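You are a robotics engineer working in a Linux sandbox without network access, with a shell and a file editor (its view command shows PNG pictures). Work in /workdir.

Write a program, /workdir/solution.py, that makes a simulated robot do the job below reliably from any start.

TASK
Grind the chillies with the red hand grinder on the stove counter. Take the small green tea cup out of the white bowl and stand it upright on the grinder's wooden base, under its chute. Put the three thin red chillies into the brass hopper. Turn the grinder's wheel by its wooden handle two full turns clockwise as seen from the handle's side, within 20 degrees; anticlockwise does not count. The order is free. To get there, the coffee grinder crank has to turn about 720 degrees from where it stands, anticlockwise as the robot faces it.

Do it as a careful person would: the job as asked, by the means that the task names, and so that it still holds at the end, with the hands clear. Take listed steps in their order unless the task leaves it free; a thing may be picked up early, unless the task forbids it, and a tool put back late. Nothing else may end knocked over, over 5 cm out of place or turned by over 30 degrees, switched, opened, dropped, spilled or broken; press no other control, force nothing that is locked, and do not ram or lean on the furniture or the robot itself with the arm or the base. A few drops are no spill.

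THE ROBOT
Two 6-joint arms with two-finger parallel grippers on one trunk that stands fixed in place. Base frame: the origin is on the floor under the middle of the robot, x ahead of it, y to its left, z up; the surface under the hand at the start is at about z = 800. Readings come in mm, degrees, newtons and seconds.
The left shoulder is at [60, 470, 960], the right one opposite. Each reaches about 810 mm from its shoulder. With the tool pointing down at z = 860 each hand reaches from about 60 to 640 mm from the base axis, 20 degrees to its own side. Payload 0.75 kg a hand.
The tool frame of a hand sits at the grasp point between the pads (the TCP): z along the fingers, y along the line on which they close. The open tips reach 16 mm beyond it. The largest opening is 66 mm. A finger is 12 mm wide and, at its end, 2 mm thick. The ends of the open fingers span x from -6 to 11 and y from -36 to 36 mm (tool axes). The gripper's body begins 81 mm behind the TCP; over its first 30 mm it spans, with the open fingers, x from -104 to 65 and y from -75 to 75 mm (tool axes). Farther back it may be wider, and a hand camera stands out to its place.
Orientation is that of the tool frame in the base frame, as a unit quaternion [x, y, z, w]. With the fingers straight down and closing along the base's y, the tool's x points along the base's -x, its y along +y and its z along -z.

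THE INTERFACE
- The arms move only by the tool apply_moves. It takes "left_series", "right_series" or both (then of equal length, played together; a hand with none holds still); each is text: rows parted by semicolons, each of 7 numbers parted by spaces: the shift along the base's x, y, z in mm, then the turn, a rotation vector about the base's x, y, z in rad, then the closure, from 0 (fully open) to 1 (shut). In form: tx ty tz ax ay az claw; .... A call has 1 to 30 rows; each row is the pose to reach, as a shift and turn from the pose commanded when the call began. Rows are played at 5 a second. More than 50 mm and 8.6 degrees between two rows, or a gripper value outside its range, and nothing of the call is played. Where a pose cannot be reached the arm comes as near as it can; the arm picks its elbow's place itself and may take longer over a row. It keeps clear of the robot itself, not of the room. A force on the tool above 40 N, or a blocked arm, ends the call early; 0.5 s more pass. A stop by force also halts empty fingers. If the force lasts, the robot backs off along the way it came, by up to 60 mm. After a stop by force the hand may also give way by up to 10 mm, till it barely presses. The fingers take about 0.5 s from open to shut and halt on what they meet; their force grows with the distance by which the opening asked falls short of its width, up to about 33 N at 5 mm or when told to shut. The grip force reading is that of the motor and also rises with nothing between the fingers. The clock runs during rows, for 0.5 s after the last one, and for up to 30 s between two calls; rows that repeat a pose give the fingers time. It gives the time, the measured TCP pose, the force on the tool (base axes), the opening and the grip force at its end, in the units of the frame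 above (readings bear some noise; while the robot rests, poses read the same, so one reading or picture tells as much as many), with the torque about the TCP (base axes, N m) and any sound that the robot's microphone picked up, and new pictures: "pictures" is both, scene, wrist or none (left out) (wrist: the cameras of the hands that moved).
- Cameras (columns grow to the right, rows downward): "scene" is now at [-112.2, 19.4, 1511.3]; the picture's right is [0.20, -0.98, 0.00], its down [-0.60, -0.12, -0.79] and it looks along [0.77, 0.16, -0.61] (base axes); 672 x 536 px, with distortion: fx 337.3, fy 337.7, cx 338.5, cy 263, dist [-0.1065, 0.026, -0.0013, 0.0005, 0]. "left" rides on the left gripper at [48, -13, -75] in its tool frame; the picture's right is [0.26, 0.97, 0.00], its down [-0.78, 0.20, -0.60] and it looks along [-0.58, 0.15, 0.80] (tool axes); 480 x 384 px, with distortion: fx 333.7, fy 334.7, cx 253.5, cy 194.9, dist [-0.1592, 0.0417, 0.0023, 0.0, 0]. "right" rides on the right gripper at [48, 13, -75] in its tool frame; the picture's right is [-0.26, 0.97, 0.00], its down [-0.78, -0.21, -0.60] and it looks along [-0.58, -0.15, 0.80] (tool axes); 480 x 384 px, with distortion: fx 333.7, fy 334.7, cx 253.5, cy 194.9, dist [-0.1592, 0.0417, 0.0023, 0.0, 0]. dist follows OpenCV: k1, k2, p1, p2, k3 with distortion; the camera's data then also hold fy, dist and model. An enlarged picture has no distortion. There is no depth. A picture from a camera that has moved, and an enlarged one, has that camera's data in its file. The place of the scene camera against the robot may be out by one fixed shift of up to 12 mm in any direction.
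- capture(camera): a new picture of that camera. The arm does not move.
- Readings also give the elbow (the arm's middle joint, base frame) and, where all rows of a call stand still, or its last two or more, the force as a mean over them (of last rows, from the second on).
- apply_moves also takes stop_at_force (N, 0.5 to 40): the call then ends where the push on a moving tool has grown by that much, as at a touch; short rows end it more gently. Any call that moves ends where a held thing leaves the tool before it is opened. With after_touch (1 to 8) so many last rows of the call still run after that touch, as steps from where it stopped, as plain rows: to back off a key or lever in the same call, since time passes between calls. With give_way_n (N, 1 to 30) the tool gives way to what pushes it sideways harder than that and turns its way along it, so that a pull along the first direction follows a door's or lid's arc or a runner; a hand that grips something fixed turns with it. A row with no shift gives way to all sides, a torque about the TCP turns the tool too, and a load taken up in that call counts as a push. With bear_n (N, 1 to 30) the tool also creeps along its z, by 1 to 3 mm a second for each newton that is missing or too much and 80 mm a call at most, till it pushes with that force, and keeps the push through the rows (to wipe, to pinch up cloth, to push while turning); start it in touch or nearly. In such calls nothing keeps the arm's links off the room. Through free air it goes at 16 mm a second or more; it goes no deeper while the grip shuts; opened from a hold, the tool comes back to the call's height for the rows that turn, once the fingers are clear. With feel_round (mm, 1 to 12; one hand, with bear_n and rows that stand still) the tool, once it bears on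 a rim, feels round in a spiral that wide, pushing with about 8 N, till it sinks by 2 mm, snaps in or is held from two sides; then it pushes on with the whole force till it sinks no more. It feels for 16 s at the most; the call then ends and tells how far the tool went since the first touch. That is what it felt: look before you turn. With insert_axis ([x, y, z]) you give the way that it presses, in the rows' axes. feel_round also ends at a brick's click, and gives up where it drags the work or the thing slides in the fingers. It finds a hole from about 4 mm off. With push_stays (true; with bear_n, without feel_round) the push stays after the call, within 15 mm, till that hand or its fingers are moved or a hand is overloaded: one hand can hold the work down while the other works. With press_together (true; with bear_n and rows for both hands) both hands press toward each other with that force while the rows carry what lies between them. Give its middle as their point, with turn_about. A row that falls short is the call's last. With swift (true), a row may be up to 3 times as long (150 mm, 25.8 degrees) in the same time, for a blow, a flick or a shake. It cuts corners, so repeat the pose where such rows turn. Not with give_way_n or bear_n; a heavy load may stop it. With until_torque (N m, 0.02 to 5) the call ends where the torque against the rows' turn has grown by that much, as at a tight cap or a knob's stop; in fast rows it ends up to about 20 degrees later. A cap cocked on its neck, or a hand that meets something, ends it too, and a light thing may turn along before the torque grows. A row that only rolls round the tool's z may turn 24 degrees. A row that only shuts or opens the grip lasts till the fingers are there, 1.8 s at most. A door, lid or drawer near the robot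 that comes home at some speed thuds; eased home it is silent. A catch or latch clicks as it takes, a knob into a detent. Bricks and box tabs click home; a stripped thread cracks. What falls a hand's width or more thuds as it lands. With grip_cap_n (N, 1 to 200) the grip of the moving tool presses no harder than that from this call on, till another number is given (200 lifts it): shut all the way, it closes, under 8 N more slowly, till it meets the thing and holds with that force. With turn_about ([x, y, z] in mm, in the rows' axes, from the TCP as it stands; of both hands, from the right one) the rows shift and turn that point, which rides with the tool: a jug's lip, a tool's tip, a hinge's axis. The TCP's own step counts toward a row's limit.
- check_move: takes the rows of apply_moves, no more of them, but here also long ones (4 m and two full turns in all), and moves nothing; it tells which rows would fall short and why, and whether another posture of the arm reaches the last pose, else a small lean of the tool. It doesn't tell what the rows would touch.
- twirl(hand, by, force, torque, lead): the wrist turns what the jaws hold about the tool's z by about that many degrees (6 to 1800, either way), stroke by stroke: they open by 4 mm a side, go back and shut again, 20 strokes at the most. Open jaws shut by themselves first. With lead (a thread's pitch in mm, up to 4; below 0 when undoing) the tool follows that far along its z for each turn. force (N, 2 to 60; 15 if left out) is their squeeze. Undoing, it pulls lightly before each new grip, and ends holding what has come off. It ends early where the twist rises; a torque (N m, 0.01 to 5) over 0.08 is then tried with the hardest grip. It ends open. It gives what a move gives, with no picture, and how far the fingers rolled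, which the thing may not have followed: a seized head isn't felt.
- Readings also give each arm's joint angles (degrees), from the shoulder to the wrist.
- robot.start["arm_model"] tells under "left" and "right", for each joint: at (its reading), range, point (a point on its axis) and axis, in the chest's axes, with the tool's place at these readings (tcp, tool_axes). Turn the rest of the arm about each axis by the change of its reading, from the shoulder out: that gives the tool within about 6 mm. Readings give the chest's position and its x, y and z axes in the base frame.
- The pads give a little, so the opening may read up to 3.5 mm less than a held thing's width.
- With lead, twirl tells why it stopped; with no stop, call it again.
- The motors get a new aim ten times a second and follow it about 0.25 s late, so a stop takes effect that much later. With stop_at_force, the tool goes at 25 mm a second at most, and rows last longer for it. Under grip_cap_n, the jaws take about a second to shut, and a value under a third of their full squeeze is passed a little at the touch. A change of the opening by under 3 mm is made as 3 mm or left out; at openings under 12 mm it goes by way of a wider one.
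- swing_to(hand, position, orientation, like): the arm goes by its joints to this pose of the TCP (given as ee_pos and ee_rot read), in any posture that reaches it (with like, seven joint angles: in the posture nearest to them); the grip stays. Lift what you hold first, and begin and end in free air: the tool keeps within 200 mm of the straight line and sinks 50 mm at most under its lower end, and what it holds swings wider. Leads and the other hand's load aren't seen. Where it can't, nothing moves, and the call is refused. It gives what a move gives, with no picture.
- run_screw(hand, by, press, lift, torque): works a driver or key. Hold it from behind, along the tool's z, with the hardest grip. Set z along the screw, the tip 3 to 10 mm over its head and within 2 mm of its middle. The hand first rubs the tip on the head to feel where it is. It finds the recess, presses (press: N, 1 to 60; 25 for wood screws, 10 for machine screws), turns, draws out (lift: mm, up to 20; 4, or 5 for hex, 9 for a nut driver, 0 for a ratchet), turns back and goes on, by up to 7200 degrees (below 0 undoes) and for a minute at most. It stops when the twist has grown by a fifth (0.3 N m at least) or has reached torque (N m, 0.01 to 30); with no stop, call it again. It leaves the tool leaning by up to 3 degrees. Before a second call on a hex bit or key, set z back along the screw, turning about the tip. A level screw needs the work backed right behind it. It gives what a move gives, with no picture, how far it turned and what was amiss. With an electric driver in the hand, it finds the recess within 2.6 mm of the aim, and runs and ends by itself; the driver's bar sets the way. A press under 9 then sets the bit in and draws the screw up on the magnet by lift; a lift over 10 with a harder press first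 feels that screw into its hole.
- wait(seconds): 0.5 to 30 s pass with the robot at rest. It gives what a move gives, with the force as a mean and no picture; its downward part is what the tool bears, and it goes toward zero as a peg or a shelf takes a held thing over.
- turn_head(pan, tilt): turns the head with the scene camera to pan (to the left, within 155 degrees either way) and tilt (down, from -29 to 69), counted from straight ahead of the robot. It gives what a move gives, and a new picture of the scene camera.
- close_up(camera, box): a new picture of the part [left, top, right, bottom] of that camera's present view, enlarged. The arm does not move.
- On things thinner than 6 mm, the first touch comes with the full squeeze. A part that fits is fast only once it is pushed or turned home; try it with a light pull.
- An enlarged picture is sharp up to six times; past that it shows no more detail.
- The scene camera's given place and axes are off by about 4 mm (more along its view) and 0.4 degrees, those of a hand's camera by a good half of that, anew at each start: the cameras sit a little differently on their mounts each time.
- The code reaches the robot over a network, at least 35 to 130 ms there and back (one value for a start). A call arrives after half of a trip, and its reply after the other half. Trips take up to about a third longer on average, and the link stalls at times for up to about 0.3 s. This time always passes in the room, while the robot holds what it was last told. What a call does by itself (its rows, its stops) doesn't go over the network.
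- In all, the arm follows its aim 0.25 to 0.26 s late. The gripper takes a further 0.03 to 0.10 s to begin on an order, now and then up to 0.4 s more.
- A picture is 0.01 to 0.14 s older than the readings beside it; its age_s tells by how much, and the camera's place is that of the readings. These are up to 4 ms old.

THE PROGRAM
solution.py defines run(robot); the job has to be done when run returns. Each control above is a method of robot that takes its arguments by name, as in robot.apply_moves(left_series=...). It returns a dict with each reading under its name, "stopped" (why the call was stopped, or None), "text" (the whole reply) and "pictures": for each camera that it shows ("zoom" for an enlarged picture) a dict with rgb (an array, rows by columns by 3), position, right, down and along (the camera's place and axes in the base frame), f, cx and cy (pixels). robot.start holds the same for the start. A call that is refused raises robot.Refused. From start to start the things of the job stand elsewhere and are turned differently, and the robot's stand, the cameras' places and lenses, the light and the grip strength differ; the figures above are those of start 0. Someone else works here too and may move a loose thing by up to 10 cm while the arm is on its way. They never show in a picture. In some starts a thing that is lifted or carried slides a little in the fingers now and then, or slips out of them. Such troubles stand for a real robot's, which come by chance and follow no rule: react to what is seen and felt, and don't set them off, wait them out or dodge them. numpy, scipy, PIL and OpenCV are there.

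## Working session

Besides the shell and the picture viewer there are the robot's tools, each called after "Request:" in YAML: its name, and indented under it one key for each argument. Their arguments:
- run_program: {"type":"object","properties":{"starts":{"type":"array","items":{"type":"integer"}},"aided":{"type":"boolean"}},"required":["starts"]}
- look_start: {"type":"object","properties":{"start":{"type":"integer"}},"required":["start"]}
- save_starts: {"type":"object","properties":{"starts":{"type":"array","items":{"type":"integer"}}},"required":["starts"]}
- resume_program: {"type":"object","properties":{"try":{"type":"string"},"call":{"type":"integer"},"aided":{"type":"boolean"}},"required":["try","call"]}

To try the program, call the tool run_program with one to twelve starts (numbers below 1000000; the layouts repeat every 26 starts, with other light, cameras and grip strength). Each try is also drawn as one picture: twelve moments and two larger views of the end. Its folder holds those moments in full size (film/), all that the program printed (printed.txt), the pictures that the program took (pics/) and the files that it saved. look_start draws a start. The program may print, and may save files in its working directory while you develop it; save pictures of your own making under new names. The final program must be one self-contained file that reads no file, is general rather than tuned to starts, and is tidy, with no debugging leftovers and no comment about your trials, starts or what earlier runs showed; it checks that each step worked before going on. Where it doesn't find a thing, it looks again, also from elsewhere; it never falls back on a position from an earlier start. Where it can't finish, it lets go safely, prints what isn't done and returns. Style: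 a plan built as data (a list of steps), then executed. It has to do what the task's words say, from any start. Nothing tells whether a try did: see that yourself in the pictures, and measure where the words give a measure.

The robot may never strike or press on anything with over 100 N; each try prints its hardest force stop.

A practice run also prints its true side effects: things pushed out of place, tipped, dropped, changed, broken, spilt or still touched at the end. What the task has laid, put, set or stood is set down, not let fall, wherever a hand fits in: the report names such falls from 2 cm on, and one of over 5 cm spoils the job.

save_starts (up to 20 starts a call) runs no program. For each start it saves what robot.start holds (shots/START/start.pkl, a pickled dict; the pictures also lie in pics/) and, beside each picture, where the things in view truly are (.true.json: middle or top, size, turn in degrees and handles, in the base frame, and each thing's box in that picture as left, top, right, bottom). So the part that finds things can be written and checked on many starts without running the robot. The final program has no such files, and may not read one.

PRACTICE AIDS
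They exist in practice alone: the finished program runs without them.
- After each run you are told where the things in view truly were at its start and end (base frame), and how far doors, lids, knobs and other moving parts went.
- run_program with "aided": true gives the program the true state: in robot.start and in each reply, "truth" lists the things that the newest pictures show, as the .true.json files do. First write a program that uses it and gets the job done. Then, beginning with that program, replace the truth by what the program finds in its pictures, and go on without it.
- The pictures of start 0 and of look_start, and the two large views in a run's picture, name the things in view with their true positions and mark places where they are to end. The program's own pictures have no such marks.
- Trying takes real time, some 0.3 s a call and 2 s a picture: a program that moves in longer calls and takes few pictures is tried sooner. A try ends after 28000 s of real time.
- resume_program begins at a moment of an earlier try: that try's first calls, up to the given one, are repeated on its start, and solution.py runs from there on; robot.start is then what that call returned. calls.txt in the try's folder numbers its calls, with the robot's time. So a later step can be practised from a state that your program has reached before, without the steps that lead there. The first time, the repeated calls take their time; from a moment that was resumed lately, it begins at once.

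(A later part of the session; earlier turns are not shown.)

```bash
cd /workdir; cat dev/f_world.py dev/g_scene.py; cat dev/zdebug.py lg.sh
```

```text
# ---------------------------------------------------------------- what is in the way

def hand_balls(hand, width):
    """Balls (x, y, z, radius in tool axes) that cover the fingers, and those that cover the rest of the hand."""
    fingers = [(x, side * (width / 2 + y), z, r) for side in (1, -1) for xs, y, z, r in (
        ((-1, 7), 1.2, 14.5, 1.6), ((-2.5, 8), 3.5, 6, 3.2), ((-5, 8), 6.5, -6, 5.2), ((-8, 10), 10.5, -20, 7.5),
        ((-12, 13), 14, -35, 10), ((-15, 16), 16, -51, 12), ((-9, 10), 16, -66, 12)) for x in xs]
    lens = 14 if hand == "right" else -14
    body = [(x, y, -85, 15) for x in (-8, 9) for y in (-64, -43, -21, 0, 21, 43, 64)]
    body += [(-25, y, -90, 14) for y in (-28, 0, 28)] + [(17, y, -90, 11) for y in (-28, 0, 28)]
    body += [(-18, 0, -114, 26), (0, 0, -114, 27), (0, 0, -152, 35), (0, 0, -195, 38), (-50, 0, -123, 15)]
    body += [(x, y, z, 17) for x, z in ((-93, -112), (-74, -121)) for y in (-10, 10)]
    body += [(52, lens, -81, 13), (33, lens, -86, 8)]
    return np.array(fingers, float), np.array(body, float)


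def arm_balls(links):
    """Balls along the forearm and the upper arm's end, as centres and radii."""
    _, _, elbow, wrist, fore = links
    own = np.array([(-10, 0, -35), (-12, 0, -78), (0, 0, -125), (0, 0, -170), (0, 0, -215), (0, 0, -258), (0, 0, -300)])
    return wrist[..., None, :] + own @ np.swapaxes(fore, -1, -2), np.array([42.0, 44, 33, 30, 30, 36, 48])


def placed(balls, tcp, tool):
    return tcp[..., None, :] + balls[:, :3] @ np.swapaxes(tool, -1, -2)


def body_balls(arm, q):
    """The whole arm at these joint angles, as centres and radii."""
    links = arm.links(q)
    hand = np.vstack(hand_balls(arm.hand, arm.width))
    fore, radii = arm_balls(links)
    upper = np.linspace(arm.shoulder - 100 * UP, arm.shoulder, 3), np.linspace(arm.shoulder, links[2], 9)
    return (np.vstack([placed(hand, *links[:2]), fore, *upper]), np.r_[hand[:, 3], radii, [85] * 3, [50] * 9])


def ball_shadow(view, centres, radii):
    """Which pixels of a view these balls cover."""
    mask = np.zeros(view.rgb.shape[:2], np.uint8)
    for pixel, radius, depth in zip(view.project(centres), radii, (centres - view.position) @ view.axes[2]):
        if depth > 2 * radius:
            cv2.circle(mask, tuple(map(int, pixel)), int(radius * view.focal[0] / depth), 1, -1)
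    return mask


def arm_shadow(view, arms):
    """Which pixels of a view the arms cover; a hand's camera sees only its own fingers."""
    if view.arm:
        fingers = hand_balls(view.arm.hand, view.arm.width)[0]
        halves = (ball_shadow(view, placed(half, *view.arm.pose(view.arm.q)), half[:, 3] + 2)
                  for half in np.split(fingers, 2))
        return np.max([filled(half, pixels_of(half)) for half in halves], axis=0)
    centres, radii = (np.concatenate(v) for v in zip(*(body_balls(arm, arm.q) for arm in arms)))
    return ball_shadow(view, centres, 1.15 * radii + 10)


def filled(mask, pixels):
    """The mask, with the convex hull of these pixels drawn into it."""
    if len(pixels) > 2:
        cv2.fillConvexPoly(mask, cv2.convexHull(np.int32(pixels))[:, 0], 1)
    return mask


def hull_shadow(view, points):
    """Which pixels of a view the convex hull of these points covers."""
    ahead = (points - view.position) @ view.axes[2] > 15
    return filled(np.zeros(view.rgb.shape[:2], np.uint8), view.project(points[ahead]))


def covers(view, mask, spots):
    """Which spots lie behind a view's mask."""
    return view.sample(cv2.dilate(mask, np.ones((5, 5), np.uint8)), view.project(spots)) > 0


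def grinder_shadow(view, grinder, margin=4.0, board=True):
    """Which pixels of a view the grinder covers, its wheel counted as spoked."""
    mask = np.zeros(view.rgb.shape[:2], np.uint8)

    def cover(points):
        points = grinder.world(points)
        filled(mask, view.project(points[(points - view.position) @ view.axes[2] > 15]))

    def rod(a, b, radius):
        cover(np.vstack([ring(end, radius + margin, 8, axis) for end in (a, b) for axis in range(3)]))

    outline = grinder.BODY + [grinder.THROAT, grinder.RIM]
    for pair in zip(outline, outline[1:]):
        cover(np.vstack([ring(grinder.COLUMN + UP * z, r + margin, 24) for r, z in pair]))
    if board:
        cover(np.array(grid([-1, 1], [-1, 1], [0, 1])).T * (grinder.BASE + margin / 2))
    rim = ring(grinder.HUB, grinder.CRANK, 24, axis=0)
    for a, b in zip(rim, np.roll(rim, 1, 0)):
        rod(a, b, 7.5)
    for a, b in zip(grinder.CHUTE, grinder.CHUTE[1:]):
        rod(a, b, 13.5)
    rod(grinder.COLUMN + UP * grinder.HUB[2], grinder.HUB, 14)
    for angle in range(0, 360, 12) if grinder.angle is None else [grinder.angle]:
        rod(grinder.crank(angle, 66), grinder.crank(angle, 120), 11.5)
        for spoke in [0] if grinder.angle is None else range(0, 360, 72):
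            rod(grinder.HUB, grinder.crank(angle + spoke, grinder.HUB[0]), 6 if spoke else 10)
    return mask


class Clutter:
    """Distance to whatever else stands on the counter.

    All that is not bare stone counts as a block, the higher the farther it lies from bare stone.
    The back of the counter counts as full of tall things wherever it has not been seen."""

    CELL, LEVELS, TALL = 4, np.arange(0, 420, 6.0), 250

    def __init__(self, counter, eye, covered, unseen):
        self.corner = counter.corner
        k = self.CELL
        small = cv2.resize(counter.rgb, None, fx=1 / k, fy=1 / k, interpolation=cv2.INTER_AREA).astype(float) + 2
        rough = ndimage.median_filter(np.abs(counter.grain[::2, ::2]), 11)[::k // 2, ::k // 2]
        unseen = unseen | (ndimage.minimum_filter(counter.known[::k, ::k], 3, mode="constant") == 0)
        seen = ~unseen & ~covered
        grey = seen & (small.max(-1) < 1.6 * small.min(-1)) & (small.min(-1) > 45) & (rough > 0.025)
        tone = small / np.median(small[grey], axis=0)
        smooth = ndimage.binary_opening(rough < 0.33 * np.median(rough[grey]), iterations=2)
        other = (tone.max(-1) < 0.3) | (tone.max(-1) > 1.7 * tone.min(-1))
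        taken = ndimage.binary_opening(other, iterations=2) | ndimage.binary_dilation(smooth & seen, iterations=3)
        white = tone.min(-1) > 1.55 * ndimage.median_filter(np.where(grey, tone.min(-1), 1), 21)
        self.bare = ndimage.binary_opening(seen & ~taken & ~ndimage.binary_dilation(white), iterations=6)
        spots = level_grid(self.corner + k / 2, seen.shape, k)
        self.find_edge(spots, eye, seen)
        behind = seen & (self.depth(spots) > 60)
        taken = ndimage.binary_closing(np.pad(taken & behind, 4, "edge"), iterations=3)[4:-4, 4:-4]
        taken |= self.squared_off(spots, ndimage.binary_opening(tone.max(-1) < 0.3, iterations=2) & behind)
        raised = eye + (spots - eye) * (eye[2] - COUNTER) / (eye[2] - COUNTER - 35)
        cells = ((raised[..., :2] - self.corner) / k - 0.5).astype(np.float32)
        taken = cv2.remap(np.uint8(taken), cells[..., 0], cells[..., 1], cv2.INTER_NEAREST, None, cv2.BORDER_REPLICATE)
        self.build(taken > 0, unseen & ~covered & (self.depth(spots) > 260))

    def squared_off(self, spots, dark):
        """The black hob as a full rectangle, even where a corner of it is hidden."""
        hob = next(patches(dark, 1200), None)
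        if hob is None:
            return False
        depth, along = self.depth(spots), spots[..., :2] @ (self.inward[::-1] * (1, -1))
        front = np.percentile(depth[hob > 0], 0.5)
        left, right = np.percentile(along[(hob > 0) & (depth < front + 130)], [0.3, 99.7])
        return (depth > front) & (along > left) & (along < right)

    def build(self, taken, tall):
        k = self.CELL
        self.height = taken * np.minimum(62 + 0.3 * k * ndimage.distance_transform_edt(taken), 200)
        self.height[tall] = self.TALL
        self.table = np.full(taken.shape + self.LEVELS.shape, 500, np.float32)
        for top in (*range(62, 201, 9), self.TALL):
            if (self.height >= top).any():
                flat = k * (ndimage.distance_transform_edt(self.height < top) - 0.5)
                gap = np.hypot(np.maximum(flat, 0)[..., None], np.maximum(self.LEVELS - top - 4, 0))
                self.table = np.minimum(self.table, gap.astype(np.float32))

    def find_edge(self, spots, eye, seen):
        """The counter's front edge: the longest straight border of the bare stone that faces the robot."""
        soft = ndimage.gaussian_filter(self.bare.astype(float), 4)
        border = self.bare & ~ndimage.binary_erosion(self.bare) & ndimage.binary_erosion(seen, iterations=2)
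        if border.sum() < 40:
            raise Trouble("the counter's edge is not in sight")
        points, facing = spots[border][:, :2], bearing(np.stack(np.gradient(soft)[::-1], -1)[border])
        most = 0
        for heading in np.arange(0, 360, 0.5):
            inward = turn(2, heading)[:2, 0]
            depth = (points[np.abs(wrap(facing - heading)) < 35] - eye[:2]) @ inward
            counts = ndimage.gaussian_filter1d(np.histogram(depth, np.arange(100, 1000, 3.0))[0].astype(float), 1.5)
            if counts.max() > most:
                most, self.inward, self.edge = counts.max(), inward, eye[:2] + (100 + 3 * counts.argmax()) * inward

    def depth(self, points):
        """How far points lie behind the counter's front edge."""
        return (points[..., :2] - self.edge) @ self.inward

    def distance(self, points):
        cell = np.clip(((points[..., :2] - self.corner) / self.CELL).astype(int), 0, self.table.shape[0] - 1)
        level = np.clip(((points[..., 2] - COUNTER) / 6).astype(int), 0, len(self.LEVELS) - 1)
        return self.table[cell[..., 1], cell[..., 0], level]


class World:
    """All that the arms must keep clear of."""

    BACK = 520.0
    DECK = np.array([175.0, 630.0, 840.0])

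    def __init__(self, grinder, clutter, arms):
        self.grinder, self.clutter, self.arms = grinder, clutter, arms
        self.bowl, self.cup, self.jars, self.chillies = None, None, [], []

    def place_grinder(self, grinder):
        """Gives the grinder a new place; a cup on its board goes with it."""
        if self.cup and self.grinder.over_board(self.cup.foot):
            self.cup = Cup(grinder.world(self.grinder.local(self.cup.foot)), self.cup.axis)
        self.grinder = grinder

    def supposing(self, grinder):
        """The world as it would be with the grinder elsewhere."""
        world = copy.copy(self)
        world.place_grinder(grinder)
        return world

    def floor(self, point):
        """The height of what a thing at this place would stand on."""
        if self.bowl and self.bowl.holds(point):
            return COUNTER + Bowl.FLOOR
        return COUNTER + Grinder.BASE[2] * self.grinder.over_board(point)

    def distance(self, points, without=()):
        """Distance of points to the nearest thing; without names those that may be touched."""
        gaps = [self.clutter.distance(points), self.BACK - self.clutter.depth(points),
                to_block(points[..., 0] - self.DECK[0], np.abs(points[..., 1]) - self.DECK[1],
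                         points[..., 2] - self.DECK[2]),
                to_block(norm(points[..., :2] + (190, 0)) - 190, points[..., 2] - 2000)]
        gaps += [to_drum(points, jar, 50, jar[2]) for jar in self.jars]
        if "counter" not in without:
            gaps.append(points[..., 2] - COUNTER)
        if "grinder" not in without:
            gaps.append(self.grinder.distance(points, "handle" not in without))
        if self.bowl and "bowl" not in without:
            gaps.append(self.bowl.distance(points))
        if self.cup and "cup" not in without:
            gaps.append(self.cup.distance(points))
        return np.min(gaps, axis=0)

    def own_room(self, arm, links, hand):
        """How far the hand's body is from its own arm, and the arm from the other one."""
        _, _, elbow, wrist, _ = links
        rear = hand[..., -7:, :]
        down = (elbow - wrist) / FOREARM
        along = np.clip(((rear - wrist[..., None, :]) * down[..., None, :]).sum(-1), 30, FOREARM)
        gaps = [(norm(rear - wrist[..., None, :] - along[..., None] * down[..., None, :]) - 52).min(-1),
                (to_segment(hand, arm.shoulder - 120 * UP, arm.shoulder + 60 * UP) - 120).min(-1)]
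        for other in self.arms:
            if other is not arm:
                tcp, _, other_elbow, other_wrist, _ = other.links(other.rest)
                for a, b, radius in ((tcp, other_wrist, 135), (other_wrist, other_elbow, 80),
                                     (other_elbow, other.shoulder, 90)):
                    gaps.append(to_segment(hand[..., ::3, :], a, b).min(-1) - radius)
        return np.min(gaps, axis=0) + 15

    def clearance(self, arm, q, width, fingers_may=(), load=None, load_may=(), body_may=()):
        """The least distance between the arm at these joint angles and anything else."""
        links = arm.links(q)
        fingers, body = hand_balls(arm.hand, width)
        fore, radii = arm_balls(links)
        hand = placed(body, *links[:2])
        gaps = [(self.distance(placed(fingers, *links[:2]), fingers_may) - fingers[:, 3]).min(-1),
                (self.distance(hand, body_may) - body[:, 3]).min(-1),
                (self.distance(fore, body_may) - radii).min(-1) - 6, self.own_room(arm, links, hand)]
        if load is not None:
            gaps.append((self.distance(placed(load, *links[:2]), load_may) - load[:, 3]).min(-1))
        return np.min(gaps, axis=0)

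    def route(self, arm, goal, width, load=None, steady=False):
        """Joint angles that lead the arm to goal with room to spare.

        A load stays above the counter if it can; steady also keeps it level and low."""
        ends = np.array([arm.q, goal])
        tcps, tools = arm.pose(ends)
        snug = self.clearance(arm, ends, width, load=load)
        chance = np.random.default_rng(len(arm.looked))
        for room, above, count in ((26.0, 40, 300), (16.0, 200, 700), (9.0, 300, 1200)):
            ceiling = tcps[:, 2].max() + above + 150 * (not steady)
            tight = np.minimum(snug, room)
            brink = min(self.clutter.depth(tcps).min() - 8, 45) if load is not None and room > 10 else -np.inf

            def free(q):
                tcp, tool = arm.pose(q)
                away = norm(tcp[:, None] - tcps) + 60 * norm(tool[:, None, :, 0] - tools[:, :, 0])
                need = np.minimum((tight - 1.5 - 0.15 * np.abs(tight) + 0.16 * away).min(1), room)
                good = (self.clearance(arm, q, width, load=load) > need) & (tcp[:, 2] < ceiling)
                good &= self.clutter.depth(tcp) > brink
                return good & (tool[:, 2] @ tools[0][2] > 0.93) if steady else good

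            def advance(a, b):
                """How far the straight way from a to b is free."""
                steps = arm.steps([a, b], 12.0)
                blocked = np.flatnonzero(~free(steps))
                return b if not len(blocked) else steps[blocked[0] - 2] if blocked[0] > 2 else a
< truncated lines 283-291 >
...t)) @ tools[0]
            else:
                tool = rotmat(size * chance.normal(0, 0.25, (count, 3))) @ tool
            tcp -= tool[:, :, 2] * chance.uniform(0, 70, (count, 1))
            q, spare = (np.concatenate(v) for v in zip(*(arm.solve(tcp, tool, f) for f in set(np.sign(ends[:, 4])))))
            q = q[spare > 1]
            path = join(*ends, chance.permutation(q[free(q)]), advance) if len(q) else None
            if path is not None:
                for _ in range(2):
                    path = shorten([path[0], *arm.steps(path, 45.0)], advance, path)[::-1]
                return path[1:]
        raise Trouble(f"there is no free way for the {arm.hand} arm")


def join(start, goal, aims, advance):
    """Grows a tree of free legs from each end toward the aims until they meet; gives the way, or None."""
    trees = [[[start]], [[goal]]]

    def grow(tree, aim):
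        branch = tree[norm((np.array([b[-1] for b in tree]) - aim) * (1.0, 1.0, 0.8, 0.4, 0.5, 0.3)).argmin()]
        tip = advance(branch[-1], aim)
        if tip is not branch[-1]:
            tree.append(branch + [tip])
        return branch + [tip]

    for number, aim in enumerate(aims):
        one = grow(trees[number % 2], aim)
        if one[-1] is not one[-2]:
            other = grow(trees[1 - number % 2], one[-1])
            if other[-1] is one[-1]:
                return (one + other[-2::-1])[::1 - 2 * (number % 2)]
    return None


def shorten(stations, advance, otherwise):
    """Leaves out the stations of a way that can be skipped."""
    path, here = [stations[0]], 0
    while here < len(stations) - 1:
        ahead = range(len(stations) - 1, here, -1)
        here = next((i for i in ahead if advance(path[-1], stations[i]) is stations[i]), None)
        if here is None:
            return otherwise
        path.append(stations[here])
    return path


# ---------------------------------------------------------------- finding things

class Scene:
    """Keeps the picture of the world up to date from what the cameras show."""

    def __init__(self, robot, arms):
        self.robot, self.arms = robot, arms
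        self.wide, self.lift = View(robot.start["pictures"]["scene"]), 0.0
        self.world = self.counter = self.surveyed = None

    # -- pictures of the scene camera

    def placed(self, picture):
        view = View(picture)
        view.position = view.position + self.lift * UP
        return view

    def whole(self):
        self.wide = self.placed(self.robot.capture(camera="scene")["pictures"]["scene"])
        return self.wide

    def crop(self, pixel, half):
        half = np.minimum(np.array([half, 0.8 * half]), self.wide.size / 2 - 1)
        pixel = np.clip(pixel, half, self.wide.size - 1 - half)
        box = [int(v) for v in (*(pixel - half), *(pixel + half))]
        return self.placed(self.robot.close_up(camera="scene", box=box)["pictures"]["zoom"])

    def zoom(self, point, half):
        """An enlarged picture that reaches so many millimetres to either side of a point."""
        return self.crop(self.wide.project(point), half * self.wide.focal[0] / norm(point - self.wide.position))

    def tiles(self):
        """Enlarged pictures that cover the counter around the grinder."""
        centre = self.world.grinder.origin
        half = 250 * self.wide.focal[0] / norm(centre - self.wide.position)
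        return [self.crop(self.wide.project(centre) + half * np.array(at), half)
                for at in zip(*grid([0, -1.85, 1.85], [0.65, -0.75]))]

    def turn_head(self, pan, tilt):
        self.wide = self.placed(self.robot.turn_head(pan=float(pan), tilt=float(tilt))["pictures"]["scene"])

    def hidden(self, view, board=False):
        return arm_shadow(view, self.arms) | grinder_shadow(view, self.world.grinder, board=board)

    def out_of_sight(self, view, spots):
        """Which spots of the counter, the board or the bowl the view does not show."""
        mask, bowl = self.hidden(view), self.world.bowl
        lost = covers(view, mask, spots[None])[0] | ~view.inside(view.project(spots))
        if bowl:
            inside = covers(view, hull_shadow(view, bowl.hoops()[-24:]), spots[None])[0] & (spots[:, 2] > COUNTER + 10)
            lost |= covers(view, hull_shadow(view, bowl.hoops()), spots[None])[0] & ~inside
        return lost

    # -- the grinder and the counter

    def face_grinder(self):
        """Turns the head to the grinder, looking around for it if need be."""
        grinder = spot_grinder(self.wide)
        for pan in (0, 55, -55, 110, -110):
            if grinder is None:
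                self.turn_head(pan, 38)
                grinder = spot_grinder(self.wide)
        if grinder is None:
            raise Trouble("the grinder is nowhere to be seen")
        sight = grinder.origin + 60 * UP - self.wide.position
        self.turn_head(bearing(sight), np.degrees(np.arctan2(-sight[2], norm(sight[:2]))))
        return grinder

    def survey(self, grinder):
        """Maps the counter around the grinder and all that stands on it."""
        view = self.zoom(grinder.origin + 130 * UP, 240)
        hidden = arm_shadow(view, self.arms)
        grinder, lift, share = fit_grinder(view, hidden, grinder, 10)
        if share < 0.5:
            grinder, lift, share = fit_grinder(view, hidden, spot_grinder(self.whole()) or grinder, 10)
        if share < 0.5:
            raise Trouble("the grinder is not seen well enough")
        self.lift += lift
        for v in (view, self.wide):
            v.position = v.position + lift * UP
        grinder.angle = crank_angle(view, hidden, grinder, 180)
        self.world, self.counter = World(grinder, None, self.arms), CounterMap(grinder.origin)
        views = self.tiles()
        for v in [view] + views:
            self.counter.add(v)
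        self.surveyed = self.wide, grinder_shadow(self.wide, grinder), arm_shadow(self.wide, self.arms)
        self.map_clutter()
        self.find_cup(views)
        self.find_chillies(views)

    def map_clutter(self):
        world, (view, things, arms) = self.world, self.surveyed
        spots = level_grid(self.counter.corner + 2, np.array(self.counter.known.shape) // 4, 4)
        if world.bowl:
            things = things | hull_shadow(view, world.bowl.hoops())
        world.clutter = Clutter(self.counter, view.position, covers(view, things, spots), covers(view, arms, spots))
        world.jars = [top for finder in (red_lids, red_bottles) for top in finder(view, things | arms)
                      if 150 < world.clutter.depth(top) < World.BACK and world.grinder.distance(top - 120 * UP) > 25]

    def fit_near(self, guess):
        view = self.zoom(guess.origin + 130 * UP, 240)
        grinder, _, share = fit_grinder(view, arm_shadow(view, self.arms), guess)
        return share, grinder

    def check_grinder(self, anew=False):
        """Looks whether the grinder is where it was, or seeks it anew; tells whether it has moved."""
        old = self.world.grinder
        share, new = self.fit_near(old)
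        guess = spot_grinder(self.whole()) if share < 0.5 or anew else None
        if guess:
            guess.angle = old.angle
            share, new = max((share, new), self.fit_near(guess), key=lambda fit: fit[0])
        moved = share >= 0.5 and (anew or norm(new.origin - old.origin) + 2 * abs(wrap(new.yaw - old.yaw)) > 7)
        if moved:
            self.world.place_grinder(new)
        return moved

    # -- the cup and the chillies

    def cups_in(self, view):
        """The cups that the green patches of a view may be, each with the quality of its fit."""
        world = self.world
        covered = arm_shadow(view, self.arms) | grinder_shadow(view, world.grinder, 2.0, board=False)
        for patch in patches(cup_colour(view) & ~covered, 150):
            spot = view.on_level(pixels_of(patch).mean(0), COUNTER + 38)
            size = np.sqrt(patch.sum()) * ((spot - view.position) @ view.axes[2]) / view.focal[0]
            if not 20 < size < 85 or not 0 < world.clutter.depth(spot) < World.BACK:
                continue
            hidden = covered
            if world.bowl and world.bowl.holds(spot):
                hoops = world.bowl.hoops()
                mouth = cv2.erode(hull_shadow(view, hoops[-24:]), np.ones((9, 9), np.uint8))
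                hidden = covered | (hull_shadow(view, hoops) > mouth)
            cup = Cup([*spot[:2], world.floor(spot) if world.bowl else COUNTER + Bowl.FLOOR])
            cup, share = cup_fit(view, patch, hidden, cup, np.array([50, 50, 0.01, 0.01, 0.01, 0.01]))
            cup, contrast = rim_fit(view, hidden, cup, 12)
            if share > 0.5 and contrast > 0.11:
                yield share * contrast * min(size, 55), cup, view

    def find_cup(self, views):
        """Looks for the cup in these views, and for the bowl round it if it is in a new place; tells whether it was there."""
        world = self.world
        found = [fit for view in views for fit in self.cups_in(view)]
        if not found:
            return False
        _, cup, view = max(found, key=lambda fit: fit[0])
        if not world.grinder.over_board(cup.foot) and (world.cup is None or norm(cup.foot - world.cup.foot) > 20):
            near = view.on_level(view.project(cup.foot + Cup.HEIGHT * cup.axis), COUNTER + Bowl.FLOOR + Cup.HEIGHT)
            fits = (fit_bowl(v, near, self.hidden(v)) for v in (self.zoom(near, 150), view))
            first, world.bowl = world.bowl is None, next(filter(None, fits), world.bowl or Bowl(near))
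            if first:
                self.map_clutter()
            cup = max(self.cups_in(view), key=lambda fit: fit[0], default=(0, cup))[1]
        world.cup = cup
        return True

    def glimpses_cup(self, view):
        """Whether a view shows the cup's green where it is thought to be, even if too little to fit it."""
        place = hull_shadow(view, self.world.cup.hoops()) > 0
        return (cup_colour(view)[place] > 0).sum() > 0.25 * place.sum()

    def chillies_in(self, view):
        world = self.world
        return [chilli for chilli in find_chillies(view, self.hidden(view), world.floor)
                if -10 < world.clutter.depth(chilli.middle) < 420 and norm(chilli.middle - world.grinder.origin) < 700
                and all(norm((chilli.middle - jar)[:2]) > 52 for jar in world.jars)]

    def find_chillies(self, views):
        """Brings the list of chillies up to date for the parts that these views show."""
        world, found = self.world, []
        for view in views:
            found += self.chillies_in(view)
            world.chillies = [old for old in world.chillies if self.out_of_sight(view, ring(old.middle, 24, 8)).any()]
        kept = []
        for chilli in sorted(found + world.chillies, key=lambda c: not c.whole):
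            if all(other.distance(chilli.middle) > (4 if chilli.whole else 16) for other in kept):
                kept.append(chilli)
        world.chillies = kept


# DEBUG
import time as _time, pickle as _pickle, traceback as _tb
np.set_printoptions(precision=1, suppress=True, linewidth=200)
_log = open("log.txt", "w")
_state = {"n": 0, "t": 0, "truth": {}}
def L(*a):
    print("%3d %5.0f" % (_state["n"], _state["t"]), *a, file=_log, flush=True)
class _Robot:
    def __init__(s, r):
        s.r = r; s.start = r.start; s.Refused = r.Refused
    def __getattr__(s, name):
        def call(**k):
            r = getattr(s.r, name)(**k); _state["n"] += 1; _state["t"] = r.get("t", _state["t"])
            if r.get("stopped"): L("STOP", name, r["text"][:300].replace("\n", " | "))
            if "sound" in r.get("text", ""): L("SOUND", [l for l in r["text"].split("\n") if "sound" in l])
            for h in HANDS:
                if h + "_series" in k and norm(np.array(r[h + "_force"])) > 28: L("FORCE", h, r[h + "_force"])
            if name == "capture" and k["camera"] != "scene": _state["pic"] = _state["n"]
            return r
        return call
def _wrap(cls, name, show):
    f = getattr(cls, name)
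    def g(self, *a, **k):
        t = _time.time(); r = f(self, *a, **k)
        L(name, show(self, r, *a), "(%.0fs)" % (_time.time() - t) if _time.time() - t > 4 else ""); return r
    setattr(cls, name, g)
_views = []
def _look(s, v, *a):
    _views.append((_state["n"], s.hand, s.q, s.width, s.errors, s.nudge, v.position, v.axes))
    return "%s sightings %d err %s nudge %s" % (s.hand, len(s.sightings), s.errors[:9], s.nudge)
_wrap(Arm, "look", _look)
_wrap(Arm, "grip", lambda s, r, *a: (s.hand, a, r))
_wrap(Arm, "settle", lambda s, r, tcp, *a: "at %s off %s f %s" % (tcp, s.tcp - tcp, s.force))
_wrap(World, "route", lambda s, r, *a: len(r))
_wrap(Scene, "find_cup", lambda s, r, *a: "%s %s" % (r, s.world.cup and s.world.cup.foot))
_wrap(Scene, "find_chillies", lambda s, r, *a: ["%s %d %s" % (c.middle[:2], bearing(c.way), c.whole) for c in s.world.chillies])
_wrap(Scene, "survey", lambda s, r, *a: "%s %.1f angle %s lift %.1f jars %s bowl %s" % (s.world.grinder.origin, s.world.grinder.yaw, s.world.grinder.angle, s.lift, np.int32(s.world.jars).tolist(), s.world.bowl and s.world.bowl.centre))
def _show(s, r, *a):
    if isinstance(r, Strokes):
        return "%.0f %s" % (r.cost, " ".join("%s%d:%d/%d" % (k[0].hand[0], k[4], r.skew[k[2]], r.offset[k[2]]) for k in r.run))
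    o = r.onward
    return "%s %.1f way %s z %s at %s onward %s" % (r.arm.hand, r.cost, [int(v) for v in r.way], np.int32(100 * r.tool[:, 2]), np.int32(r.places[min(3, len(r.places) - 1)]), o.middle if isinstance(o, Chilli) else (o.origin, round(o.yaw)) if isinstance(o, Grinder) else o)
_wrap(Job, "prepare", _show)
_wrap(Job, "read_wheel", lambda s, r, *a: "%s %s" % (r, s.world.grinder.angle))
_wrap(Scene, "fit_near", lambda s, r, *a: "%.2f %s %.1f" % (r[0], r[1].origin, r[1].yaw))
_wrap(Job, "stroke", lambda s, r, st, arm, flip, way, a, b: "%s %d %.0f-%.0f" % (arm.hand, flip, a, b))
_init = Trouble.__init__
def _trouble(s, m, *a, **k):
    L("TROUBLE", m, "<", " < ".join(f.name for f in _tb.extract_stack()[::-1][1:7] if f.name != "g")); _init(s, m, *a, **k)
Trouble.__init__ = _trouble
_run, _jinit = run, Job.__init__
def _ji(s, r):
    _jinit(s, r); _state["job"] = s
Job.__init__ = _ji
def run(robot):
    try:
        _run(_Robot(robot))
    except Exception:
        L(_tb.format_exc()); print("CRASH", _tb.format_exc().strip().split("\n")[-1])
    finally:
        j = _state["job"]; w = j.world; L("END")
        _pickle.dump(dict(views=_views, start=robot.start, lift=j.scene.lift, grinder=w and (*w.grinder.origin[:2], w.grinder.yaw), height=w and w.clutter and w.clutter.height, counter=w and (j.scene.counter.corner, j.scene.counter.rgb, j.scene.counter.known)), open("data.pkl", "wb"))
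for d in /workdir/runs/$1*; do echo "== $d"; grep -a "TROUBLE\|STOP\|SOUND\|Error\|prepare\|read_wheel\|END\|survey\|grip.*(0, 1[08])\|grip.*(0,)" $d/log.txt | sed 's/ < carry_out.*//; s/ < run.*//; s/  */ /g' | cut -c1-${2:-150}; done
```

```bash
cd /workdir; cat dev/c_things.py dev/d_loose.py
```

```text
# ---------------------------------------------------------------- shapes

def to_segment(points, a, b):
    a, ab = np.asarray(a, float), np.subtract(b, a)
    t = np.clip((points - a) @ ab / (ab @ ab), 0, 1)
    return norm(points - a - t[..., None] * ab)


def to_block(*gaps):
    """Signed distance to a solid from the distances to its pairs of faces."""
    g = np.stack(gaps, -1)
    return norm(np.maximum(g, 0)) + np.minimum(g.max(-1), 0)


def to_drum(points, centre, radius, top):
    """Signed distance to an upright cylinder that stands on the counter."""
    return to_block(norm(points[..., :2] - centre[:2]) - radius, points[..., 2] - top)


class Lathe:
    """Signed distance to an upright turned shape, given by its (radius, height) outline."""

    def __init__(self, outline):
        solid = np.zeros((900, 500), np.uint8)
        cv2.fillPoly(solid, [np.int32(2 * np.array(outline) + (0, 100))], 1)
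        self.table = (ndimage.distance_transform_edt(1 - solid) - ndimage.distance_transform_edt(solid)) / 2

    def __call__(self, points):
        r, z = 2 * norm(points[..., :2]), 2 * points[..., 2] + 100
        r_in, z_in = np.minimum(r, 499), np.clip(z, 0, 899)
        return self.table[(z_in + 0.5).astype(int), (r_in + 0.5).astype(int)] + np.hypot(r - r_in, z - z_in) / 4


def side_lines(a, b, radius_a, radius_b, eye, count):
    """Points and directions along the two sides of a cone as seen from eye."""
    a, b = np.asarray(a, float), np.asarray(b, float)
    length = norm(b - a)
    axis = (b - a) / length
    sight = eye - a
    across = sight - (sight @ axis) * axis
    c = (radius_a + (radius_b - radius_a) * (sight @ axis) / length) / norm(across)
    if abs(c) > 0.9:
        return np.zeros((0, 6))
    u = across / norm(across)
    t, lines = (np.arange(count)[:, None] + 0.5) / count, []
    for side in (1, -1):
        n = c * u + side * np.sqrt(1 - c * c) * np.cross(axis, u)
        p, q = a + radius_a * n, b + radius_b * n
        lines.append(np.c_[p + t * (q - p), np.tile((q - p) / norm(q - p), (count, 1))])
    return np.vstack(lines)


def ring_line(centre, radius, count):
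    p = ring(centre, radius, count)
    return np.c_[p, np.cross(UP, p - centre) / radius]


def tint(view):
    """Hue in degrees, saturation and brightness of a view."""
    hsv = cv2.cvtColor(cv2.GaussianBlur(view.balanced(), (0, 0), 0.6), cv2.COLOR_RGB2HSV)
    return wrap(hsv[..., 0]), hsv[..., 1], hsv[..., 2]


def fit_edges(view, outline, guess, spread, windows=(12, 6, 3, 3), shade=0.25):
    """Refines the numbers of a model until its outline lies on the picture's edges.

    outline(numbers) gives rows of a point and a direction, and which of them can be seen.
    Gives the numbers and the share of the outline that met an edge."""
    log = np.log(cv2.GaussianBlur(view.rgb, (0, 0), 0.7).astype(np.float32) + 14)
    colour = log - (1 - shade) * log.mean(-1, keepdims=True)
    numbers, share = np.array(guess, float), 0.0
    for window in windows:
        lines, seen = outline(numbers)
        pixels = view.project(lines[:, :3])
        along = view.project(lines[:, :3] + 0.5 * lines[:, 3:]) - pixels
        normal = along[:, ::-1] * (1, -1) / (norm(along)[:, None] + 1e-9)
        seen = seen & view.inside(pixels, 3)
        if seen.sum() < 10:
            return numbers, 0.0
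        steps = np.arange(-2 * window - 2, 2 * window + 3) / 2
        strip = pixels[:, None] + steps[:, None] * normal[:, None]
        side = normal[:, None, ::-1] * (1.2, -1.2)
        profile = sum(view.sample(colour, strip + k * side) for k in (-1, 0, 1)) / 3
        slope = norm(profile[:, 2:] - profile[:, :-2])
        score = slope * np.exp(-0.5 * (steps[1:-1] / window) ** 2)
        best = score[:, 1:-1].argmax(1) + 1
        offset = steps[1:-1][best] + np.clip([peak(s[i - 1:i + 2]) for s, i in zip(slope, best)], -1, 1) / 2
        strong = seen & (slope[np.arange(len(best)), best] > 0.035)
        target = pixels + offset[:, None] * normal

        def misfit(x):
            moved = outline(x, False)[0][:, :3]
            if len(moved) != len(lines):
                moved = lines[:, :3]
            gap = ((view.project(moved) - target) * normal).sum(1)[strong]
            return np.r_[gap, (x - guess) / spread]

        fit = least_squares(misfit, numbers, loss="cauchy", f_scale=max(0.7, window / 5), max_nfev=12)
        numbers, share = fit.x, (np.abs(fit.fun[:-len(guess)]) < 1.5).sum() / seen.sum()
    return numbers, share


# ---------------------------------------------------------------- the grinder

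class Grinder:
    """The grinder. Its own x points along the handle, its -y along the chute.

    The wheel's angle counts clockwise as seen from the handle's side, and is None until it has been read."""

    BASE = np.array([70.0, 100.0, 18.0])
    COLUMN = np.array([0.0, 30.0, 0.0])
    BODY = [(40, 18), (21, 52), (21, 130), (42, 140), (42, 176), (28, 190)]
    THROAT, RIM = (25.0, 191.0), (58.0, 271.0)
    CHUTE = [(0, -5, 154), (0, -39, 149), (0, -53, 138)]
    CUP_SPOT = np.array([0.0, -52.0, 18.0])
    HUB, CRANK, GRIP = np.array([56.0, 30.0, 162.0]), 85.0, 96.0
    ROUNDED = 0.99
    SHAPE = Lathe([(0, 18)] + BODY + [THROAT, RIM, (55, 271), (26, 202), (0, 202)])

    def __init__(self, x, y, yaw, angle=None):
        self.origin, self.yaw, self.angle = np.array([x, y, COUNTER]), yaw, angle
        self.axes = turn(2, yaw)

    def world(self, points):
        return self.origin + np.asarray(points, float) @ self.axes.T

    def local(self, points):
        return (points - self.origin) @ self.axes

    def crank(self, angle, x):
        """The handle's axis at x, in own axes."""
        a = np.radians(angle)
        x, a = np.broadcast_arrays(x, a)
        return np.stack([x, self.HUB[1] - self.CRANK * np.cos(a), self.HUB[2] + self.CRANK * np.sin(a)], -1)

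    def over_board(self, points):
        return (np.abs(self.local(points)) < self.BASE)[..., :2].all(-1)

    def moved(self, shift, twist):
        """The same grinder after its column has been shifted and twisted."""
        origin = self.world(self.COLUMN) + shift - turn(2, self.yaw + twist) @ self.COLUMN
        return Grinder(*origin[:2], self.yaw + twist, self.angle)

    def to_handle(self, p):
        if self.angle is None:
            off = np.abs(norm((p - self.HUB)[..., 1:]) - self.CRANK)
        else:
            off = norm((p - self.crank(self.angle, 0.0))[..., 1:])
        return to_block(off - 12, np.abs(p[..., 0] - self.GRIP) - 32)

    def to_frame(self, p):
        """Distance of points in own axes to all that does not turn."""
        d = np.minimum(self.SHAPE(p - self.COLUMN), to_block(*np.moveaxis(np.abs(p) - self.BASE, -1, 0)))
        for a, b in zip(self.CHUTE, self.CHUTE[1:]):
            d = np.minimum(d, to_segment(p, a, b) - 13.5)
        return d

    def to_wheel(self, p, solid=True):
        d = p - self.HUB
        r = norm(d[..., 1:]) - self.CRANK
        return np.hypot(np.maximum(r, 0) if solid else r, d[..., 0]) - 7.5

    def distance(self, points, handle=True):
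        p = self.local(points)
        d = np.minimum(self.to_frame(p), self.to_wheel(p))
        return np.minimum(d, self.to_handle(p)) if handle else d

    def hides(self, points, eye, margin=-0.8, start=5.0):
        """Which of the points the grinder hides from eye."""
        sight = eye - points
        steps = np.arange(start, 420, 3.0)[:, None] / norm(sight)[:, None, None]
        p = self.local(points[:, None] + np.minimum(steps, 1) * sight[:, None])
        d = np.minimum(np.minimum(self.to_frame(p), self.to_wheel(p, False)), self.to_handle(p))
        return d.min(1) < margin

    def outline(self, eye, check=True):
        """The edges that stand out in a picture taken from eye."""
        e = self.local(eye)
        parts = [ring_line(self.COLUMN + UP * self.RIM[1], self.RIM[0], 48),
                 ring_line(self.COLUMN + UP * self.BODY[0][1], self.BODY[0][0], 24)]
        for (r0, z0), (r1, z1) in [self.BODY[1:3], self.BODY[3:5], (self.THROAT, self.RIM)]:
            parts.append(side_lines(self.COLUMN + UP * z0, self.COLUMN + UP * z1, r0, r1, e, 8))
        for axis, side in ((0, 1), (0, -1), (1, 1), (1, -1)):
            line = np.zeros((20, 6))
            line[:, axis], line[:, 4 - axis] = side * self.BASE[axis], 1
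            line[:, 1 - axis] = np.linspace(-0.92, 0.92, 20) * self.BASE[1 - axis]
            line[:, 2] = 0.8 if side * e[axis] > self.BASE[axis] else self.BASE[2] - 0.8
            parts.append(line)
        rim = ring(self.HUB, self.CRANK - 0.7, 36, axis=0)
        along = np.cross([1, 0, 0], rim - self.HUB) / self.CRANK
        out = np.cross(along, e - rim)
        parts += [np.c_[rim + side * 7 * out / norm(out)[:, None], along] for side in (1, -1)]
        lines = np.vstack(parts)
        seen = ~self.hides(self.world(lines[:, :3]), eye) if check else None
        return np.c_[self.world(self.ROUNDED * lines[:, :3]), lines[:, 3:] @ self.axes.T], seen


def grinder_colours(view):
    """How red, how brassy and how wooden each pixel is."""
    hue, sat, val = tint(view)
    rich = np.clip((sat - 0.3) / 0.2, 0, 1) * (val > 0.08)
    return (rich * (hue > -15) * (hue < 13), rich * (hue > 17) * (hue < 50),
            rich * (hue > 12) * (hue < 36) * (val < 1.6))


def spot_grinder(view):
    """A first guess at the grinder's place and turn from its colours, or None."""
    red, brass, wood = grinder_colours(view)
    plain = 1 - np.maximum(red, brass)

    def share(image, points):
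        pixels = view.project(points)
        return (view.sample(image, pixels) * view.inside(pixels)).mean(-1)

    x, y = grid(np.arange(-700, 1000, 8), np.arange(-1200, 1200, 8))
    feet = np.c_[x, y, np.full_like(x, COUNTER)]
    pixels = view.project(feet + UP * 255)
    inside = view.inside(pixels)
    feet = feet[inside][brass[tuple(np.int32(pixels[inside]).T[::-1])] > 0.3][:30000]
    if not len(feet):
        return None
    hopper = np.vstack([ring(UP * 271, 48, 12), ring(UP * 235, 30, 6)])
    body = np.vstack([ring(UP * 150, 26, 6), ring(UP * 25, 20, 6), [UP * 70, UP * 100]])
    score = share(brass, feet[:, None] + hopper) + share(red, feet[:, None] + body)
    score += 0.5 * share(plain, feet[:, None] + ring(UP * 271, 70, 16))
    bx, by = grid([-60, -30, 0, 30, 60], [-90, -65, -40, 70, 90])
    board = np.c_[bx, by, np.full_like(bx, 18)]
    around = np.array([(s * 88, v, 9) for s in (1, -1) for v in (-90, -45, 0, 45, 90)]
                      + [(v, s * 120, 9) for s in (1, -1) for v in (-60, -20, 20, 60)], float)
    wheel = ring(Grinder.HUB, Grinder.CRANK, 20, axis=0)
    yaws = np.arange(-180, 180, 4.0)
    best = (0.0, None)
    for i in np.argsort(-score)[:14]:
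        def at(points):
            return feet[i] + (points - Grinder.COLUMN) @ turn(2, yaws).transpose(0, 2, 1)
        fit = score[i] + share(wood, at(board)) + share(1 - wood, at(around)) + 0.7 * share(red, at(wheel))
        k = fit.argmax()
        if fit[k] > best[0]:
            best = (fit[k], Grinder(*at(np.zeros((1, 3)))[k, 0, :2], yaws[k]))
    return best[1] if best[0] > 3.3 else None


def fit_grinder(view, hidden, guess, lift=0.01):
    """The grinder fitted to a picture, how much too low the camera's height reads, and the quality."""
    def outline(n, check=True):
        lines, seen = Grinder(*n[:3], guess.angle).outline(view.position + UP * n[3], check)
        lines[:, 2] -= n[3]
        return lines, check and seen & (view.sample(hidden, view.project(lines[None, :, :3]))[0] == 0)

    scale = view.focal[0] / norm(view.position - guess.origin)
    windows = [int(np.clip(w * scale, 3, 22)) for w in (14, 8, 4, 2, 2)]
    n, share = fit_edges(view, outline, [*guess.origin[:2], guess.yaw, 0], np.array([30, 30, 15, lift]), windows)
    return Grinder(*n[:3], guess.angle), n[3], share


def crank_angle(view, hidden, grinder, within):
    """The wheel's angle in a picture, from its wooden handle and its spokes, or None if they are hidden."""
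    red, _, wood = grinder_colours(view)
    angles = (grinder.angle or 0.0) + np.arange(-within, within + 0.1, 1.0)
    eye = grinder.local(view.position)
    xs, rs = np.array([76.0, 86, 96, 106, 116, 122]), np.array([9.5, 11.5, 11.5, 11.5, 11.0, 9.0])
    core = grinder.crank(angles[:, None], xs)
    side = np.cross(core - eye, [1, 0, 0])
    side *= rs[:, None] / norm(side)[..., None]
    steps = np.arange(8, 300, 4.0)[:, None]

    def seen(points):
        sight = (eye - points) / norm(eye - points)[..., None]
        p = points[..., None, :] + steps * sight[..., None, :]
        free = np.minimum(grinder.to_frame(p), grinder.to_wheel(p, False)).min(-1) > 1
        return free & view.inside(view.project(grinder.world(points))) & (value(hidden, points) == 0)

    def value(image, points):
        return view.sample(image, view.project(grinder.world(points)))

    def evidence(image, inner, outer):
        """Colour inside a part that is missing just beside it."""
        return ((value(image, inner) - value(image, outer)) * (seen(inner) & seen(outer))).sum(1)

    score = handle = sum(evidence(wood, core + k * a * side, core + k * b * side)
                         for k in (1, -1) for a, b in ((0.75, 1.25), (0.3, 1.7)))
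    for spoke, half in ((0, 7.0), (72, 4.5), (144, 4.5), (216, 4.5), (288, 4.5)):
        out = (grinder.crank(angles + spoke, grinder.HUB[0]) - grinder.HUB)[:, None] / grinder.CRANK
        core = grinder.HUB + out * np.array([32.0, 48, 64])[:, None]
        side = np.cross(core - eye, out)
        side /= norm(side)[..., None]
        score = score + sum(evidence(red, core + k * 0.5 * half * side, core + k * (half + 4) * side) for k in (1, -1))
    score = ndimage.gaussian_filter1d(score, 1.0)
    best = int(score.argmax())
    rivals = score[np.abs(wrap(angles - angles[best])) > 20]
    plain = score[best] > 13 and handle[best] > 5 if within > 35 else score[best] > 7
    if not plain or score[best] < rivals.max(initial=0) + 2 or best in (0, len(angles) - 1):
        return None
    return angles[best] + peak(score[best - 1:best + 2])


# ---------------------------------------------------------------- cup, bowl and chillies

class Cup:
    """The tea cup: the middle of its foot, and its axis."""

    WALL = [(18.0, 0.0), (27.0, 18.0), (30.0, 45.0)]
    RADIUS, HEIGHT = WALL[-1]

    def __init__(self, foot, axis=UP):
        self.foot, self.axis = np.array(foot, float), np.array(axis, float)
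        self.axes = turn(2, bearing(self.axis)) @ turn(1, np.degrees(np.arccos(np.clip(self.axis[2], -1, 1))))

    @property
    def middle(self):
        return self.foot + self.axis * self.HEIGHT / 2

    @property
    def upright(self):
        return self.axis[2] > 0.96

    def hoops(self, count=36):
        return self.foot + np.vstack([ring(UP * z, r, count) for r, z in self.WALL]) @ self.axes.T

    def distance(self, points):
        d = points - self.middle
        along = d @ self.axis
        return to_block(norm(d - along[..., None] * self.axis) - self.RADIUS, np.abs(along) - self.HEIGHT / 2)


def cup_colour(view):
    """Which pixels have the cup's grey green."""
    hue, sat, val = tint(view)
    green = (np.abs(wrap(hue - 140)) < 55) & (sat > 0.075) & (sat < 0.6) & (val > 0.15)
    return cv2.morphologyEx(green.astype(np.uint8), cv2.MORPH_OPEN, np.ones((3, 3), np.uint8))


def cup_fit(view, green, hidden, guess, free):
    """Fits the cup's outline to the edge of its green patch.

    free is the spread allowed for its place and for its lean; gives the cup and the share of its patch explained."""
    contour = max(cv2.findContours(green, cv2.RETR_EXTERNAL, cv2.CHAIN_APPROX_NONE)[0], key=len)[:, 0]
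    contour = contour[view.inside(contour, 2) & (hidden[contour[:, 1], contour[:, 0]] == 0)]
    contour = contour[::1 + len(contour) // 150].astype(float)
    scale = view.focal[0] / norm(guess.middle - view.position)
    if len(contour) < 20:
        return guess, 0.0

    def cup(n):
        axis = rotmat(np.radians(n[3:])) @ guess.axis
        return Cup(guess.middle + n[:3] - axis * Cup.HEIGHT / 2, axis)

    def hull(n):
        return cv2.convexHull(view.project(cup(n).hoops()).astype(np.float32))[:, 0].astype(float)

    def misfit(n):
        corners = hull(n)
        edges = np.roll(corners, -1, 0) - corners
        normal = edges[:, ::-1] * (1, -1) / (norm(edges)[:, None] + 1e-9)
        out = ((contour[:, None] - corners) * normal).sum(-1).max(1) + 0.4
        return np.r_[np.where(out > 0, out, -np.log1p(np.abs(out))) * min(1.0, 2 / scale), n / free]

    n = np.zeros(6)
    for softness in (6.0, 0.8):
        n = least_squares(misfit, n, loss="cauchy", f_scale=softness, diff_step=None, jac=slopes(misfit),
                          max_nfev=25).x
    drawn = cv2.fillConvexPoly(np.zeros_like(green), np.int32(np.round(hull(n))), 1) > 0
    either = (drawn & (hidden == 0)) | (green > 0)
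    return cup(n), (drawn & (green > 0)).sum() / max(either.sum(), 1)


def rim_fit(view, hidden, guess, reach):
    """Shifts a cup level until its bright rim lies on the picture's; gives it and the rim's contrast."""
    light = np.log(cv2.GaussianBlur(view.rgb[..., 1].astype(np.float32), (0, 0), 0.6) + 10)
    circle = ring((0, 0, 0), 1.0, 48) @ guess.axes.T
    top, contrast = guess.foot + Cup.HEIGHT * guess.axis, 0.0
    for span, step in ((reach, 1.0), (1.0, 0.25)):
        x, y = grid(*[np.arange(-span, span + 0.01, step)] * 2)
        tops = top + np.c_[x, y, 0 * x]
        inner, rim, outer = (view.project(tops[:, None] + r * circle) for r in (25.0, 28.5, 32.0))
        seen = view.inside(rim, 3) & (view.sample(hidden, rim) == 0) & (view.sample(hidden, inner) == 0)
        bright = view.sample(light, rim)
        step_in, step_out = bright - view.sample(light, inner), bright - view.sample(light, outer)
        score = ((np.clip(step_in, -0.2, 0.2) + np.clip(step_out, 0, 0.1)) * seen).sum(1) / np.maximum(seen.sum(1), 20)
        top, contrast = tops[score.argmax()], score.max()
    return Cup(top - Cup.HEIGHT * guess.axis, guess.axis), contrast


def slopes(function, step=0.15):
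    """Coarse differences, for functions that are slightly rough."""
    return lambda n: np.stack([(function(n + d) - function(n - d)) / (2 * step) for d in step * np.eye(len(n))], -1)


def patches(mask, least):
    """The connected patches of a mask that have at least so many pixels, the largest first."""
    count, labels, stats, _ = cv2.connectedComponentsWithStats(mask.astype(np.uint8))
    for i in 1 + np.argsort(-stats[1:, cv2.CC_STAT_AREA])[:12]:
        if stats[i, cv2.CC_STAT_AREA] >= least:
            yield (labels == i).astype(np.uint8)


def pixels_of(mask):
    return np.argwhere(mask)[:, ::-1].astype(float)


class Bowl:
    """The white bowl."""

    RADIUS, HEIGHT, FLOOR = 85.0, 72.0, 14.0
    SHAPE = Lathe([(0, 0), (36, 0), (37, 10), (55, 25), (73, 48), (86, 72), (81, 72), (65, 48), (46, 26),
                   (28, 14), (0, 14)])

    def __init__(self, centre):
        self.centre = np.array([centre[0], centre[1], COUNTER])

    def distance(self, points):
        return self.SHAPE(points - self.centre)

    def hoops(self):
        return np.vstack([ring(self.centre + UP * z, r, 24) for r, z in ((37, 0), (60, 28), (86, 72))])

    def holds(self, point):
        return norm((point - self.centre)[:2]) < 60


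def fit_bowl(view, near, hidden):
    """The bowl whose rim is seen around that place, or None."""
    def outline(n, check=True):
        lines = ring_line(np.r_[n, COUNTER + Bowl.HEIGHT], Bowl.RADIUS, 60)
        return lines, view.sample(hidden, view.project(lines[None, :, :3]))[0] == 0

    scale = view.focal[0] / norm(near - view.position)
    windows = [int(np.clip(w * scale, 3, 26)) for w in (16, 8, 3)]
    n, share = fit_edges(view, outline, near[:2], np.array([30.0, 30.0]), windows, shade=1.0)
    inner = view.project(ring(np.r_[n, COUNTER + 60], 62, 40)[None])
    _, sat, val = tint(view)
    white = view.sample(np.float32((val > 0.95) & (sat < 0.14)), inner)[view.inside(inner)]
    return Bowl(n) if share > 0.3 and len(white) and white.mean() > 0.2 else None


class Chilli:
    """A chilli that lies flat: its middle, the way from its thick end to its tip, and whether all of it was seen."""

    RADIUS = 4.5

    def __init__(self, middle, way, whole=True):
        self.middle, self.way, self.whole = np.array(middle, float), np.array(way, float), whole
        self.put_off = 0

    def distance(self, points):
        return to_segment(points, self.middle - 25 * self.way, self.middle + 25 * self.way) - 5


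def find_chillies(view, hidden, floor):
    """The chillies in this view; floor(point) gives the height of what lies under a point."""
    hue, sat, val = tint(view)
    red, found = (np.abs(hue) < 13) & (sat > 0.55) & (val > 0.3), []
    ground = ((sat < 0.4) | ((hue > 13) & (hue < 40))) & (val > 0.15)
    count, labels, stats, _ = cv2.connectedComponentsWithStats((red & (hidden == 0)).astype(np.uint8))
    for i in 1 + np.flatnonzero(stats[1:, cv2.CC_STAT_AREA] >= 10):
        patch = (labels == i).astype(np.uint8)
        pixels = pixels_of(patch)
        spots = view.on_level(pixels, floor(view.on_level(pixels.mean(0), COUNTER + 20)) + Chilli.RADIUS)
        away = spots.mean(0) - view.position
        if norm(away) > 4 * -away[2] or np.ptp(spots, axis=0).max() > 85:
            continue
        scale = view.focal[0] / norm(away)
        way = np.linalg.svd(spots - spots.mean(0), full_matrices=False)[2][0]
        across = np.cross(UP, way)
        along = (spots - spots.mean(0)) @ way
        length = np.ptp(along)
        width = 4 * ((spots @ across).std()) * -away[2] / np.hypot(away[2], away @ across)
        size = 2 * int(2 + 3 * scale) + 1
        border = cv2.dilate(patch, np.ones((size, size), np.uint8)) > cv2.dilate(patch, np.ones((3, 3), np.uint8))
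        whole = not (border & (hidden > 0)).any() and view.inside(pixels, 2).all()
        whole, border = whole or length > 57, border & (hidden == 0)
        if not (46 if whole else 14) < length < 80 or not 3.5 < width < 13 + 2 / scale:
            continue
        if not border.any() or ground[border].mean() < 0.8 or np.percentile(sat[patch > 0], 75) < 0.7:
            continue
        ends = spots.mean(0) + np.outer([along.min(), along.max()], way)
        bulk = (norm(spots - view.position) / norm(away)) ** 3
        if np.average(along, weights=bulk) > (along.min() + along.max()) / 2:
            way, ends = -way, ends[::-1]
        blunt = Chilli.RADIUS * abs(away @ way) / -away[2]
        found.append(Chilli(ends.mean(0) + 0.35 * blunt * way, way, whole))
    return found


def red_lids(view, hidden):
    """The tops of the tall jars, known by their bright red lids."""
    hue, sat, val = tint(view)
    red = cv2.morphologyEx(np.uint8((np.abs(hue) < 13) & (sat > 0.6) & (val > 0.5) & (hidden == 0)),
                           cv2.MORPH_OPEN, np.ones((3, 3), np.uint8))

    def outline(n, check=True):
        top, low = (ring_line(np.r_[n, COUNTER + z], 48.0, 32) for z in (227, 204))
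        far = (top[:, :2] - n) @ (n - view.position[:2]) > 0
        lines = np.vstack([top, low])
        return lines, np.r_[far, ~far] & (view.sample(hidden, view.project(lines[None, :, :3]))[0] == 0)

    for patch in patches(red, 60):
        spots = view.on_level(pixels_of(patch), COUNTER + 227)
        if 55 < np.ptp(spots, axis=0).max() < 150 and np.linalg.eigvalsh(np.cov(spots.T))[1] > 64:
            n, share = fit_edges(view, outline, spots.mean(0)[:2], np.array([40.0, 40.0]), (10, 8, 4, 3), shade=0.05)
            if share > 0.55:
                yield np.r_[n, COUNTER + 227]


def red_bottles(view, hidden):
    """The tops of bottles that may stand where the broad red patches of a view begin."""
    hue, sat, val = tint(view)
    red = cv2.morphologyEx(np.uint8((np.abs(hue) < 13) & (sat > 0.6) & (val > 0.25) & (hidden == 0)),
                           cv2.MORPH_OPEN, np.ones((5, 5), np.uint8))
    for patch in patches(red, 40):
        away = (view.on_level(pixels_of(patch), COUNTER) - view.position)[:, :2]
        front = away[norm(away) < norm(away).min() + 15].mean(0)
        yield np.r_[view.position[:2] + front * (1 + 38 / norm(front)), COUNTER + 245]
```

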